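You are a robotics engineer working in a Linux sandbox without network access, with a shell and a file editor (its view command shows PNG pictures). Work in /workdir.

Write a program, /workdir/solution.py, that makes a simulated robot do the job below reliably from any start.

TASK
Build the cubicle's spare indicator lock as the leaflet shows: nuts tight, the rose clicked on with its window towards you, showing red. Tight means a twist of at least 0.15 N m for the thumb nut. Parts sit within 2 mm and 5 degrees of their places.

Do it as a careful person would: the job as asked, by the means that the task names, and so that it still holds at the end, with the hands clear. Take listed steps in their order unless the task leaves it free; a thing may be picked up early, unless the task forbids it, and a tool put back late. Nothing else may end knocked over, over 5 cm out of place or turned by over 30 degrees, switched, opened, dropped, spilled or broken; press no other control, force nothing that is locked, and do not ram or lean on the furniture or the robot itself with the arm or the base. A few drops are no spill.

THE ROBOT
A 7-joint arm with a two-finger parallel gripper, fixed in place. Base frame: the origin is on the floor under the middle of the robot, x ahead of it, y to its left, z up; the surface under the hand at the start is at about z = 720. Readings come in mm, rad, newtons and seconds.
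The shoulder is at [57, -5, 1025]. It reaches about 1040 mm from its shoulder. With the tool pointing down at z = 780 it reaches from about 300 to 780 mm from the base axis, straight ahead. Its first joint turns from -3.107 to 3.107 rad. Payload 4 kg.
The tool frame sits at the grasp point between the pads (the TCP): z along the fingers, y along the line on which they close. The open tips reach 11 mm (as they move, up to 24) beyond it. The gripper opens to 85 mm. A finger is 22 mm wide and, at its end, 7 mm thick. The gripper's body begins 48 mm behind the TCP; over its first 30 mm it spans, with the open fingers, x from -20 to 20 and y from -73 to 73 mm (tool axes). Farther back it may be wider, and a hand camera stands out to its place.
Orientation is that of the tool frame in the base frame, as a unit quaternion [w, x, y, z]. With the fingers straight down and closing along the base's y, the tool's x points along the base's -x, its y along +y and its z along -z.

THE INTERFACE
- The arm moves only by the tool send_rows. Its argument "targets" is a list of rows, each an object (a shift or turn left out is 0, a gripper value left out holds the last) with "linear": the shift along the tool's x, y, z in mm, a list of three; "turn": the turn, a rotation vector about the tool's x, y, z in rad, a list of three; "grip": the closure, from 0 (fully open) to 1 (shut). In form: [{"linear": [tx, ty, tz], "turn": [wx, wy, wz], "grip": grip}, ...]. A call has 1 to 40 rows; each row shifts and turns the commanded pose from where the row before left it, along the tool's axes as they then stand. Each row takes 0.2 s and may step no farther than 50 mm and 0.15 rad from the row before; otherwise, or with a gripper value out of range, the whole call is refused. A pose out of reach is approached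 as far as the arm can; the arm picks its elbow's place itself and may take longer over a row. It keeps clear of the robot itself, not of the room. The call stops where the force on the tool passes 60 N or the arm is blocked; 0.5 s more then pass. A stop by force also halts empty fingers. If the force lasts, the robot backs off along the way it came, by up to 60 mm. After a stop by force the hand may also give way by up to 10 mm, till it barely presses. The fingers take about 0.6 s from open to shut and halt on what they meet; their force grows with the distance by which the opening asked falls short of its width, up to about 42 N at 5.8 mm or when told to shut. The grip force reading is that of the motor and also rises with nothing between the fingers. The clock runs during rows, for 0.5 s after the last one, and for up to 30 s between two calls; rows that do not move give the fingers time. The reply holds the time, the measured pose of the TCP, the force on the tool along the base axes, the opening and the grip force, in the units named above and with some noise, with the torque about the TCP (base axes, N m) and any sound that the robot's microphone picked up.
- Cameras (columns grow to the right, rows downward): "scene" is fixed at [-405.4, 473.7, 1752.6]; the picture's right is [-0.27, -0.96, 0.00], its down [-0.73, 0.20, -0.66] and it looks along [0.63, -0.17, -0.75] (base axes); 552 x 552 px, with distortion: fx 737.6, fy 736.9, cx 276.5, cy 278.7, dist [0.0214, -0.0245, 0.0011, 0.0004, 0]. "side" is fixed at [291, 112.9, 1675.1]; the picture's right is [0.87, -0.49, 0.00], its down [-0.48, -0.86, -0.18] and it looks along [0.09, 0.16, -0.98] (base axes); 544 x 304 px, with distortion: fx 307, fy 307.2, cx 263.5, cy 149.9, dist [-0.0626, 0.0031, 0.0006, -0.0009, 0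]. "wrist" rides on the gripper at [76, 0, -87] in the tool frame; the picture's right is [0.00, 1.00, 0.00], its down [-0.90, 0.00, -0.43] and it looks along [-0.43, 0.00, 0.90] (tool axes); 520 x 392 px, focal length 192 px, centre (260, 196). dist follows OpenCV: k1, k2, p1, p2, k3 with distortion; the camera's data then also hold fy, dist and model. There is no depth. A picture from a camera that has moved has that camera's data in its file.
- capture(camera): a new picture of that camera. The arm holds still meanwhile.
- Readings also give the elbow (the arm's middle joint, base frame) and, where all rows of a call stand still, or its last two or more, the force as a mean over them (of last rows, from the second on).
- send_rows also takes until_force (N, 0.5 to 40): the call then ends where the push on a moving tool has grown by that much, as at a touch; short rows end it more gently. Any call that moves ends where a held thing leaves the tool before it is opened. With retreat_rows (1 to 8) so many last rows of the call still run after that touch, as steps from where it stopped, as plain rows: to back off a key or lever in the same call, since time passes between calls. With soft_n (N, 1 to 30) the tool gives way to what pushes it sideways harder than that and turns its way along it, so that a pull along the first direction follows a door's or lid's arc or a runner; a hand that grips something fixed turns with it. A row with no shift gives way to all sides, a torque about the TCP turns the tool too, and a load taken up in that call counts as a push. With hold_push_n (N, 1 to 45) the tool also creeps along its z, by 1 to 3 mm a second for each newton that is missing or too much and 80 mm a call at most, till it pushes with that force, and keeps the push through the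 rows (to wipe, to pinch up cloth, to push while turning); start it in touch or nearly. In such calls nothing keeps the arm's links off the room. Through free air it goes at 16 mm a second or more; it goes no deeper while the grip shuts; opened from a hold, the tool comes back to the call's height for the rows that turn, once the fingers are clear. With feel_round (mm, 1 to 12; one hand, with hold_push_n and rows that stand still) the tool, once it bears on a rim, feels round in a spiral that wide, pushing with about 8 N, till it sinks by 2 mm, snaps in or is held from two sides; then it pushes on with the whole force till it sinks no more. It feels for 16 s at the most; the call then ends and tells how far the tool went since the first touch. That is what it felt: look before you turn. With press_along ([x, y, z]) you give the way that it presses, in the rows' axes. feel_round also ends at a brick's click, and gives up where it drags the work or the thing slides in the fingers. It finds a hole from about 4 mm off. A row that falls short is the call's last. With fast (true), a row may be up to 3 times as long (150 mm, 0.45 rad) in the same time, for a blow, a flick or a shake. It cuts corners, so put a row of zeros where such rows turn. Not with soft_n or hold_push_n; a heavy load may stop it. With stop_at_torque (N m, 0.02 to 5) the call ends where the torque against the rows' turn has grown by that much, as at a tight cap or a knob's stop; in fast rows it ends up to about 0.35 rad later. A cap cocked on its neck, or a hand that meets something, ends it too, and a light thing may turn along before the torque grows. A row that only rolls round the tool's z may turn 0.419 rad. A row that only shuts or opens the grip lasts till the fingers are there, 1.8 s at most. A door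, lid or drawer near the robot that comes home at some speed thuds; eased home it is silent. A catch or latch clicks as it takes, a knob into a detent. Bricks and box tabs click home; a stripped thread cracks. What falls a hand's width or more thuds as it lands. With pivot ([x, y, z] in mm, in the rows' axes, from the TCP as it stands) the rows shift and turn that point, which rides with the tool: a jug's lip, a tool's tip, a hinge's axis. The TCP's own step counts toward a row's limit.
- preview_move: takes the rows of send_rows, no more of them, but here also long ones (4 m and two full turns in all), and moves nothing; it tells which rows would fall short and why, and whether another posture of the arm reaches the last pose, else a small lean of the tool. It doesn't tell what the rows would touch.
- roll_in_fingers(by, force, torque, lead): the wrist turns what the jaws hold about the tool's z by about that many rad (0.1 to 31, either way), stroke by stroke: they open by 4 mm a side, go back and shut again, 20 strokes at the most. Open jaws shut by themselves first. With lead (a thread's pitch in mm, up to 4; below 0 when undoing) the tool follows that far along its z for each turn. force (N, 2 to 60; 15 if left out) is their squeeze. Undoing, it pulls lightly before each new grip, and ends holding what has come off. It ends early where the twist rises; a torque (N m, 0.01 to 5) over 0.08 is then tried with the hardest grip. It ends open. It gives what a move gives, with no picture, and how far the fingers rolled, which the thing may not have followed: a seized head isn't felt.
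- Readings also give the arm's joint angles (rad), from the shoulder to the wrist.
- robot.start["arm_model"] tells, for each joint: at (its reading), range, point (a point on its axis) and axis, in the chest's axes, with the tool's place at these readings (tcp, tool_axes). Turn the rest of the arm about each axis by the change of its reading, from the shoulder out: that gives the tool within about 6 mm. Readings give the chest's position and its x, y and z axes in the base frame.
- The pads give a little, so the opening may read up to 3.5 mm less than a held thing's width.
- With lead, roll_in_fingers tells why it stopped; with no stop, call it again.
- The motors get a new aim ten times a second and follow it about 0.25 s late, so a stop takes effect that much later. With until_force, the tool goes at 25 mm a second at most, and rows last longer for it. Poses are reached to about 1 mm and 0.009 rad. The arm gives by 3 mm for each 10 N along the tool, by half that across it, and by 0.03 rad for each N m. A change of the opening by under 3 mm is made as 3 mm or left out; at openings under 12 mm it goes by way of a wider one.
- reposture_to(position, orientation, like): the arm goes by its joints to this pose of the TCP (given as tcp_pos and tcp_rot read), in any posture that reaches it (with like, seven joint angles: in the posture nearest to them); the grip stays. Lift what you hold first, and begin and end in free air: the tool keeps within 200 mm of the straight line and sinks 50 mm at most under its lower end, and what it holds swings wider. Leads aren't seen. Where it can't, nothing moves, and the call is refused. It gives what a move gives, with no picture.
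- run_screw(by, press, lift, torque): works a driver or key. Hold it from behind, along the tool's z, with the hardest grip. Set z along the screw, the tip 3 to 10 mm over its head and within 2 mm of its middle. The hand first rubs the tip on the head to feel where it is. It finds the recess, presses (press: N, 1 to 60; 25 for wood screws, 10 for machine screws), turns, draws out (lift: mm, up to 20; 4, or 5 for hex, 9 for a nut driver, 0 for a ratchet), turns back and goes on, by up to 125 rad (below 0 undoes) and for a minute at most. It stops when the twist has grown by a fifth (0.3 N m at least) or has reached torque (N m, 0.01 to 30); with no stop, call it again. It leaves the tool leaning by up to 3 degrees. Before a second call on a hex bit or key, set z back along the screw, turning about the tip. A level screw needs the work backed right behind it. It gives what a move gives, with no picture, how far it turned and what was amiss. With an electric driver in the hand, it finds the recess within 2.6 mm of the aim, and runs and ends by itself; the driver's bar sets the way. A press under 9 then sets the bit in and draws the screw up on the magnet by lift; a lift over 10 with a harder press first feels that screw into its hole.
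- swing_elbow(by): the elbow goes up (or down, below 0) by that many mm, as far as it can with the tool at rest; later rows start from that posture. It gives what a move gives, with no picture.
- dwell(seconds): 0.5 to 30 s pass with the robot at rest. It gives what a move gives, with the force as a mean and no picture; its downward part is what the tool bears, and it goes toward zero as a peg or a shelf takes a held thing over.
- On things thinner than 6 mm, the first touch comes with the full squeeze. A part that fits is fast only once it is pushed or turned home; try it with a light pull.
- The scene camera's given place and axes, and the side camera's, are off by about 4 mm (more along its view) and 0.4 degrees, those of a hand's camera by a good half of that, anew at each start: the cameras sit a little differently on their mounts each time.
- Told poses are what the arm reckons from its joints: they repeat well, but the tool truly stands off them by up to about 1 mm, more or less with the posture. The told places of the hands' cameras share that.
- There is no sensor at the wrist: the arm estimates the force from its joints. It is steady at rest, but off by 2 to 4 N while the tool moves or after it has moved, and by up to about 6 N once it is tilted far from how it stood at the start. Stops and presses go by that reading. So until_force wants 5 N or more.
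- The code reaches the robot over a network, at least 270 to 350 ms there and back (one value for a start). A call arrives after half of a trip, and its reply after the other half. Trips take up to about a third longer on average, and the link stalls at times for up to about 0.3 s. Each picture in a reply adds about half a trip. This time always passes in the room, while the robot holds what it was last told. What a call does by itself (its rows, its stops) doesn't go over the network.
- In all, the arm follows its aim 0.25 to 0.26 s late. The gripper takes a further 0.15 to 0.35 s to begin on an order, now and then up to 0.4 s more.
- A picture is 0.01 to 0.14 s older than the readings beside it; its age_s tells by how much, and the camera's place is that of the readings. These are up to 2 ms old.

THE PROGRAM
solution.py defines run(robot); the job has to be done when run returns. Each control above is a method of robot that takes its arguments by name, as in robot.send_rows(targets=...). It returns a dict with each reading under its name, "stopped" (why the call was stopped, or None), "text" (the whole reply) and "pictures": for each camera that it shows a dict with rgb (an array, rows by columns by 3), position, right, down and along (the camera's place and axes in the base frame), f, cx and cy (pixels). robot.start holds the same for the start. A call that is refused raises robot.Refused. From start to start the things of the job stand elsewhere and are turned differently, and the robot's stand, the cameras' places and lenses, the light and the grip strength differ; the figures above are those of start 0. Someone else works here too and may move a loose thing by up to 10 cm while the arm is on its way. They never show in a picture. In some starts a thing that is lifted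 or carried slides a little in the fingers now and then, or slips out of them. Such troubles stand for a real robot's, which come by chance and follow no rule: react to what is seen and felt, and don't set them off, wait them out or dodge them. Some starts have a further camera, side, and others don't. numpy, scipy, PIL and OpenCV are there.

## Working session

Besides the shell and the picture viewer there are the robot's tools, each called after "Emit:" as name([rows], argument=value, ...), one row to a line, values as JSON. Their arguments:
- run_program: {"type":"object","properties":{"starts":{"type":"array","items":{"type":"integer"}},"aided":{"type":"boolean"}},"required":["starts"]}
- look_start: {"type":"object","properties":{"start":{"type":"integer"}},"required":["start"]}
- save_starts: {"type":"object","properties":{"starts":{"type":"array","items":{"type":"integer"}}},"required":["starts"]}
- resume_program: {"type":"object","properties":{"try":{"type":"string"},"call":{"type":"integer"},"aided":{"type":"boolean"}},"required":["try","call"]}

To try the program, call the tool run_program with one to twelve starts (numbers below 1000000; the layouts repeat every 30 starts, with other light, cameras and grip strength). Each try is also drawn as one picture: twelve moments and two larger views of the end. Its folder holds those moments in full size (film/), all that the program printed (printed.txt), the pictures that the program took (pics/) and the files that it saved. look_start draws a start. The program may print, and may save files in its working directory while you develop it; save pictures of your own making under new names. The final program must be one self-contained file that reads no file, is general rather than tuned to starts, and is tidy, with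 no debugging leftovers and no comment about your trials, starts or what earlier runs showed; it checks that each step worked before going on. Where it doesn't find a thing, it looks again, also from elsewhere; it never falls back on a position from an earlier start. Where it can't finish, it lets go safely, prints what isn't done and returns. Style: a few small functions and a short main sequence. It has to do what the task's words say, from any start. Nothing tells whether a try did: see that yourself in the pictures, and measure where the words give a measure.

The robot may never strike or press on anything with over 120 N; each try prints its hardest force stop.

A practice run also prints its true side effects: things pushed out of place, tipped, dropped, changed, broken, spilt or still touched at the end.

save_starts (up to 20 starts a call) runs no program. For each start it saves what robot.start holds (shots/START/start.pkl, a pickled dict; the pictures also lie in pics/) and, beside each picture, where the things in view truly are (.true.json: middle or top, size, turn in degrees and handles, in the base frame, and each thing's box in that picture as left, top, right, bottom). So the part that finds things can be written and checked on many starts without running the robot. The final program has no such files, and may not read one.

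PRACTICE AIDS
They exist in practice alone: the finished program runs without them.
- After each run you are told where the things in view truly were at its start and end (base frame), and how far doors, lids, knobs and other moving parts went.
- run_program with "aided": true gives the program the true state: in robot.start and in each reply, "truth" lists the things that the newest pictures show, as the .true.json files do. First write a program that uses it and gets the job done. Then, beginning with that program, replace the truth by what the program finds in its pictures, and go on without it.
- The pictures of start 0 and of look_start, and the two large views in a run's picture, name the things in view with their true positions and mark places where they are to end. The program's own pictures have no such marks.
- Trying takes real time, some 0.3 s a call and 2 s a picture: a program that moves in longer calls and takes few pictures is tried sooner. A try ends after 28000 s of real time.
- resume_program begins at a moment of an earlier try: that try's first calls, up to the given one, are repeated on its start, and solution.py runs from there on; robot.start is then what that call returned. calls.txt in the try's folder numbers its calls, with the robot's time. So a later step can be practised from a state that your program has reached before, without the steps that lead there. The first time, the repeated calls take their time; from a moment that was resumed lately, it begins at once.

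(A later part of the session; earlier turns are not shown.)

View /workdir/v/a.png

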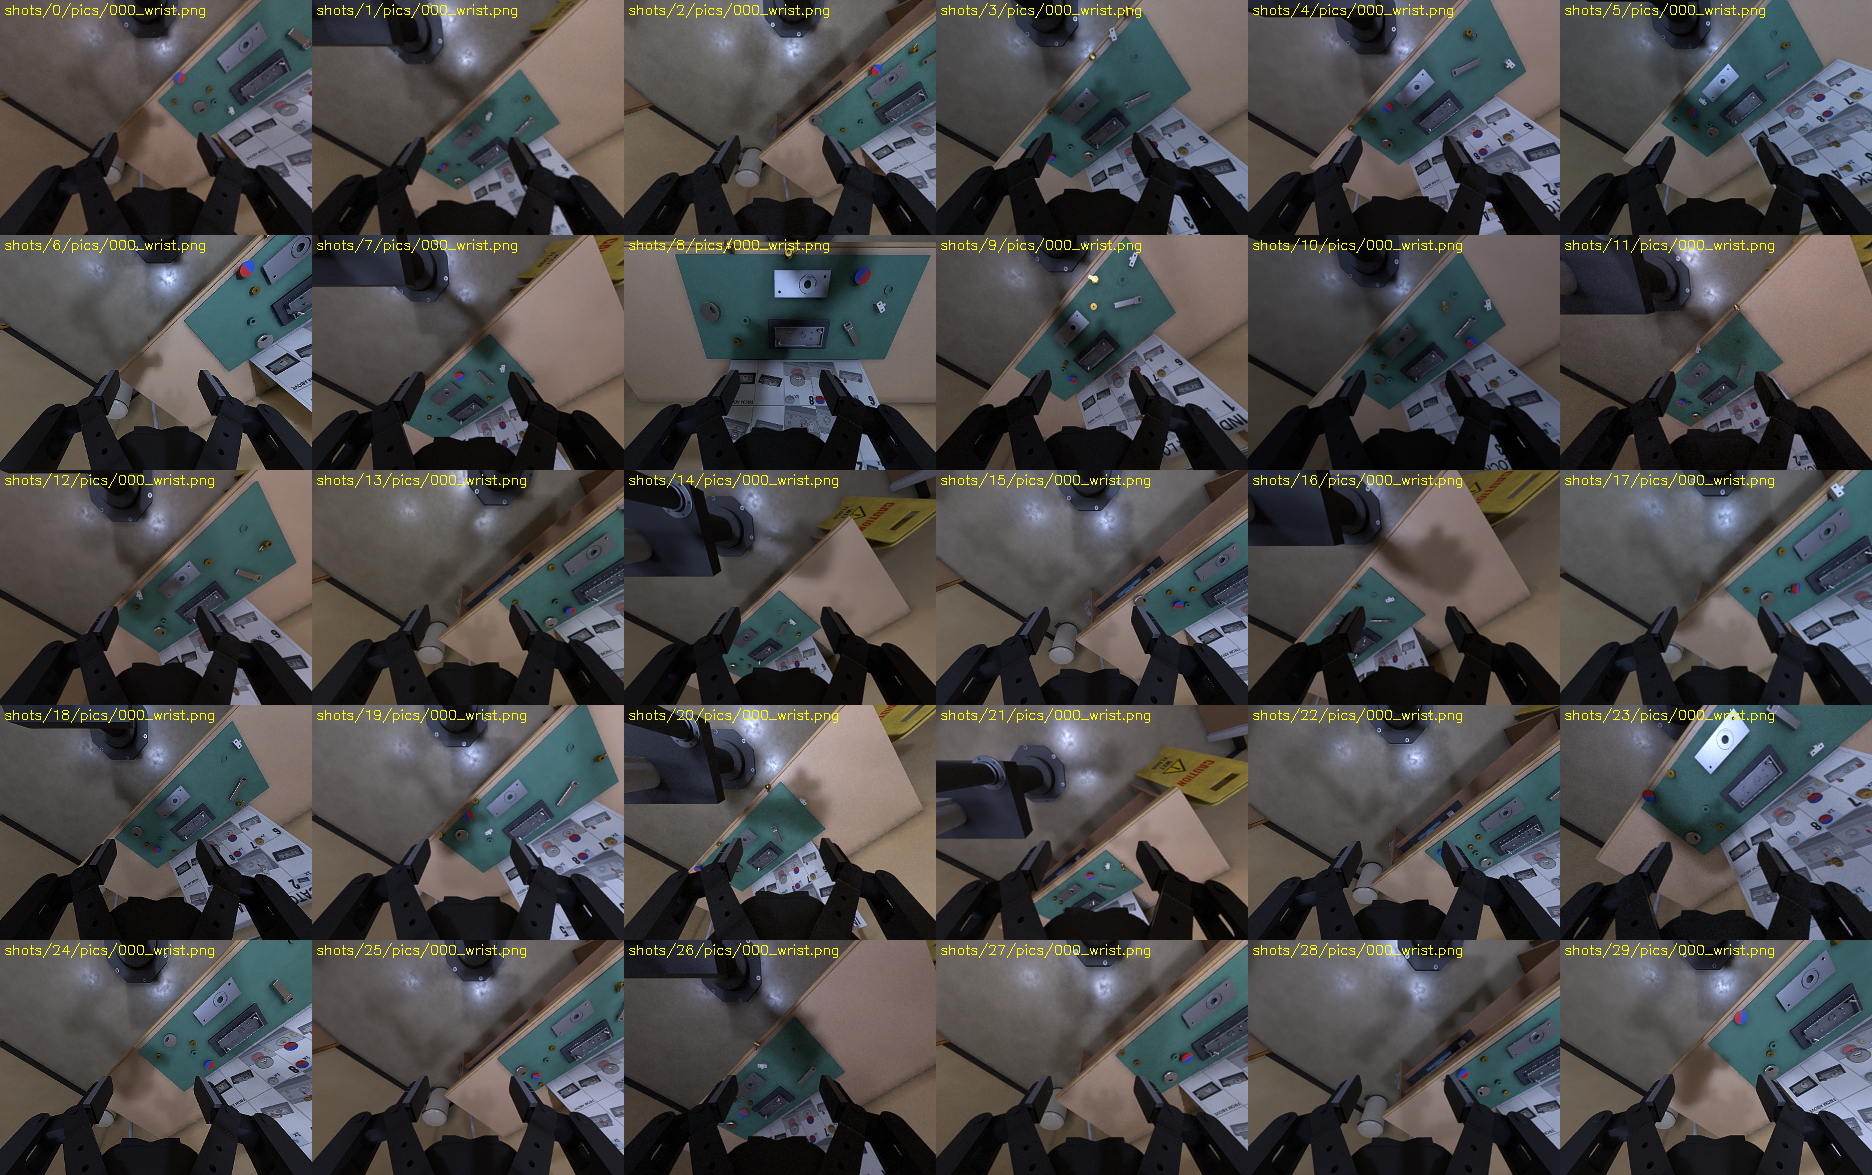

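```bash
cd /workdir; cat > lib0.py <<'E'
import numpy as np, cv2, pickle
from scipy.spatial.transform import Rotation as Rot
def rot_of(r):
    w,x,y,z=r['tcp_rot']; return Rot.from_quat([x,y,z,w]).as_matrix()
def Rz(a): return Rot.from_rotvec([0,0,a]).as_matrix()
def Rv(v): return Rot.from_rotvec(v).as_matrix()
def rv(R): return Rot.from_matrix(R).as_rotvec()
def wrap(a): return (a+np.pi)%(2*np.pi)-np.pi
DOWN=np.diag([1.,-1,-1])
def az(p): return np.arctan2(p[1],p[0]-60)
def tool(psi,lean=0): return Rz(psi)@DOWN@Rv([0,lean,0])
def split(R):
    z=R[:,2]; ax=np.cross([0,0,-1.],z); s=np.linalg.norm(ax)
    l=ax/s*np.arctan2(s,-z[2]) if s>1e-9 else np.zeros(3)
    x=Rv(-l)@R[:,0]
    return l,np.arctan2(x[1],x[0])
class Arm:
    def __init__(s,robot):
        s.r=robot; s.last=robot.start; s.p=np.array(s.last['tcp_pos'],float); s.R=rot_of(s.last); s.log=[]
    def rows(s,p,R,step=45,grip=None):
        l0,a0=split(s.R); l1,a1=split(R); q7=s.last['joint angles'][6]
        f0=q7+wrap(a0-az(s.p)-q7); f1=wrap(a1-az(p))
        if abs(f1)>2.9 and abs(f1-f0)>np.pi: f1=f0+wrap(f1-f0)
        da=f1-f0+wrap(az(p)-az(s.p))
        n=max(1,int(np.ceil(max(np.linalg.norm(p-s.p)/step,(abs(da)+np.linalg.norm(l1-l0))/0.145))))
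        out=[];Rc=s.R
        for i in range(1,n+1):
            Rn=Rv(l0+(l1-l0)*i/n)@Rz(a0+da*i/n)@DOWN
            row={'linear':(Rc.T@(p-s.p)/n).tolist(),'turn':rv(Rc.T@Rn).tolist()}
            if grip is not None: row['grip']=grip
            out.append(row); Rc=Rn
        return out
    def go(s,p,R=None,step=45,grip=None,**kw):
        R=s.R if R is None else R; p=np.array(p,float)
        rows=s.rows(p,R,step,grip=grip)
        for i in range(0,len(rows),40):
            s.last=s.r.send_rows(targets=rows[i:i+40],**kw)
        s.p=p; s.R=R
        e=np.array(s.last['tcp_pos'])-s.p; er=np.degrees(rv(rot_of(s.last)@R.T))
        if np.linalg.norm(e)>2.5 or np.linalg.norm(er)>1 or s.last['stopped']:
            print('go',np.round(p,1),'err',e.round(1),'rot',er.round(2),s.last['text'])
            s.p=np.array(s.last['tcp_pos']); s.R=rot_of(s.last)
        return s.last
    def snap(s,tag='',cam='wrist'):
        r=s.r.capture(camera=cam); r['tag']=tag; s.log.append(r); return r
E
cat > body.py <<'E'
def run(robot):
    a=Arm(robot)
    o=np.array([421.,371,0]); B=Rz(np.radians(-45))
    W=lambda u,v,z: o+B@np.array([u,v,z])
    def clear(p,R):
        for q in ([76,0,-87],[0,70,-50],[0,-70,-50],[60,0,-170],[0,0,-300]):
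            w=B.T@(p+R@np.array(q,float)-o)
            if w[1]>136+(w[2]-720)*.577-40: return False
        return True
    items=dict(block=(-151,-95,765),hub=(12,-153,768),disc=(100,-128,768),bar=(-144,47,765),nut=(101,-63,768),rose=(146,97,775),cover=(0,-75,765),case=(0,50,792))
    phis=[150,90,30,-30,-90,-150]
    for k,(name,(u,v,z)) in enumerate(items.items()):
        P=W(u,v,z); a.go(a.p*[1,1,0]+[0,0,850]); a.go(P*[1,1,0]+[0,0,850],Rz(az(P)-az(a.p))@a.R)
        for j,ph in enumerate(phis[::(1 if k%2==0 else -1)]):
            psi=az(P)+np.radians(ph); x=Rz(psi)[:,0]
            views=[(P+x*5,tool(psi))]
            if j%2==0: views.append((P-x*60,tool(psi)))
            else: views.append((P+x*35+[0,0,10],tool(psi,-0.45)))
            for p,R in views:
                if name=='case' or name=='bar': pass
                if not clear(p,R): continue
                if np.linalg.norm((B.T@(p-o))[:2]-[0,50])<130: p[2]=max(p[2],790)
                a.go(p+[0,0,25],R); a.go(p,R); a.snap(name); a.go(p+[0,0,25],tool(psi))
    a.go(a.p*[1,1,0]+[0,0,900])
    pickle.dump(a.log,open('log.pkl','wb'))
E
cat lib0.py body.py > solution.py; python3 -c "
exec(open('lib0.py').read())
print(tool(0,-0.45)@np.array([76,0,-87]))"
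```

```text
[106.27598125   0.          45.28151731]
```

Emit:
run_program(starts=[6], aided=true)

```text
start 6: the program ran to its end; ended at 455 s after 381 calls; force stops 0; side effects: none; picture: runs/006_start6/film.png
truly, at the start (base frame, mm): click block middle [247.0, 411.0, 735.0], turned 109.0 degrees; crank hub middle [321.0, 254.0, 727.0], turned -34.0 degrees; sliding latch bar middle [352.0, 506.0, 736.0], turned -86.0 degrees; cover plate middle [368.0, 318.0, 739.0], turned -45.0 degrees; red and blue indicator disc middle [401.0, 210.0, 738.0], turned 58.0 degrees; thumb nut middle [195.0, 416.0, 735.0], turned -132.0 degrees; thumb nut middle [448.0, 255.0, 735.0], turned 101.0 degrees; window rose middle [593.0, 336.0, 736.0], turned -47.0 degrees
truly, at the end (base frame, mm): click block middle [247.0, 411.0, 735.0], turned 109.0 degrees; crank hub middle [321.0, 254.0, 727.0], turned -34.0 degrees; sliding latch bar middle [352.0, 506.0, 736.0], turned -86.0 degrees; cover plate middle [368.0, 318.0, 739.0], turned -45.0 degrees; red and blue indicator disc middle [401.0, 210.0, 738.0], turned 58.0 degrees; thumb nut middle [195.0, 416.0, 735.0], turned -132.0 degrees; thumb nut middle [448.0, 255.0, 735.0], turned 101.0 degrees; window rose middle [593.0, 336.0, 736.0], turned -47.0 degrees; lock case middle [456.0, 407.0, 750.0], turned -45.0 degrees; green work board middle [421.0, 371.0, 730.0], turned -45.0 degrees; lock leaflet middle [587.0, 537.0, 853.0], turned -45.0 degrees
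go [316.5 253.1 793. ] err [0.5 1.1 2.4] rot [ 0.03 -0.23 -0.09] time: 115.5
tcp_pos: [317.0, 254.2, 795.4]
tcp_rot: [0.002, -0.123, 0.992, 0.0]
force: [-0.5, 1.1, 0.7]
moment: [-0.25, -0.07, 0.03]
finger_gap: 85.3
finger_force: 0.1
joint angles: [0.293, 0.667, -0.686, 2.108, 0.745, 0.62, 1.88]
elbow: [308.1, 67.9, 1358.1]
joints allow a turn about the tool's z of: [6.283, -1.571]
chest position: [-0.0, -0.1, 1024.9]
chest axes: [[1.0, 0.0, 0.0], [0.0, 1.0, 0.0], [0.0, 0.0, 1.0]]
go [455.1 401.5 817. ] err [ 0.1 -0.8 -2.4] rot [-0.19  0.43  0.32] time: 406.1
tcp_pos: [455.2, 400.7, 814.6]
tcp_rot: [-0.004, -0.616, 0.788, 0.001]
force: [-0.8, 0.5, 0.7]
moment: [-0.19, -0.01, 0.12]
finger_gap: 85.3
finger_force: 0.0
joint angles: [1.332, 1.094, 1.168, 1.395, -1.009, 1.312, -1.929]
elbow: [158.1, 364.0, 1212.1]
joints allow a turn about the tool's z of: [1.222, -6.283]
chest position: [-0.0, -0.1, 1024.9]
chest axes: [[1.0, 0.0, 0.0], [0.0, 1.0, 0.0], [0.0, 0.0, 1.0]]
```

```bash
cd /workdir; cat > crops.py <<'E'
import pickle, sys, numpy as np, cv2
def virt(p,P,half,n=300,gain=None):
    """virtual camera looking at P, z up"""
    c=p['position']; d=P-c; D=np.linalg.norm(d); d/=D
    r=np.cross(d,[0,0,1.]); 
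    if np.linalg.norm(r)<0.3: r=p['right']-d*(d@p['right'])
    r/=np.linalg.norm(r); dn=np.cross(d,r)
    hx,hy=half if isinstance(half,tuple) else (half,half)
    s,t=np.meshgrid(np.linspace(-hx,hx,n),np.linspace(-hy,hy,int(n*hy/hx)))
    Q=P-c+s[...,None]*r+t[...,None]*dn
    z=Q@p['along']; x=p['cx']+p['f']*(Q@p['right'])/z; y=p['cy']+p['f']*(Q@p['down'])/z
    im=cv2.remap(p['rgb'],(x-.5).astype(np.float32),(y-.5).astype(np.float32),cv2.INTER_CUBIC)
    im=(255*(im/max(60,np.percentile(im,99.5))).clip(0,1)**0.7).astype(np.uint8)
    return im[...,::-1]
def grid(ims,cols):
    h=max(i.shape[0] for i in ims); w=max(i.shape[1] for i in ims)
    M=np.zeros(((len(ims)+cols-1)//cols*h,cols*w,3),np.uint8)
    for k,im in enumerate(ims): M[k//cols*h:k//cols*h+im.shape[0],k%cols*w:k%cols*w+im.shape[1]]=im
    return M
if __name__=='__main__':
    log=pickle.load(open('runs/006_start6/log.pkl','rb'))
    C=dict(block=([247,411,735],22),hub=([321,254,727],22),disc=([401,210,738],24),nut=([448,255,735],18),rose=([593,336,736],30),bar=([352,506,736],48),cover=([368,318,739],72),case=([456,407,748],80))
    for names,out,n,cols in ((['block','hub'],'a',260,6),(['disc','nut','rose'],'b',220,7),(['bar'],'c',380,4),(['case'],'d',520,3)):
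        ims=[virt(r['pictures']['wrist'],np.array(C[r['tag']][0],float),C[r['tag']][1],n) for r in log if r['tag'] in names]
        cv2.imwrite(f'v/{out}.png',grid(ims,cols))
E
python3 crops.py
```

```text
(no output)
```

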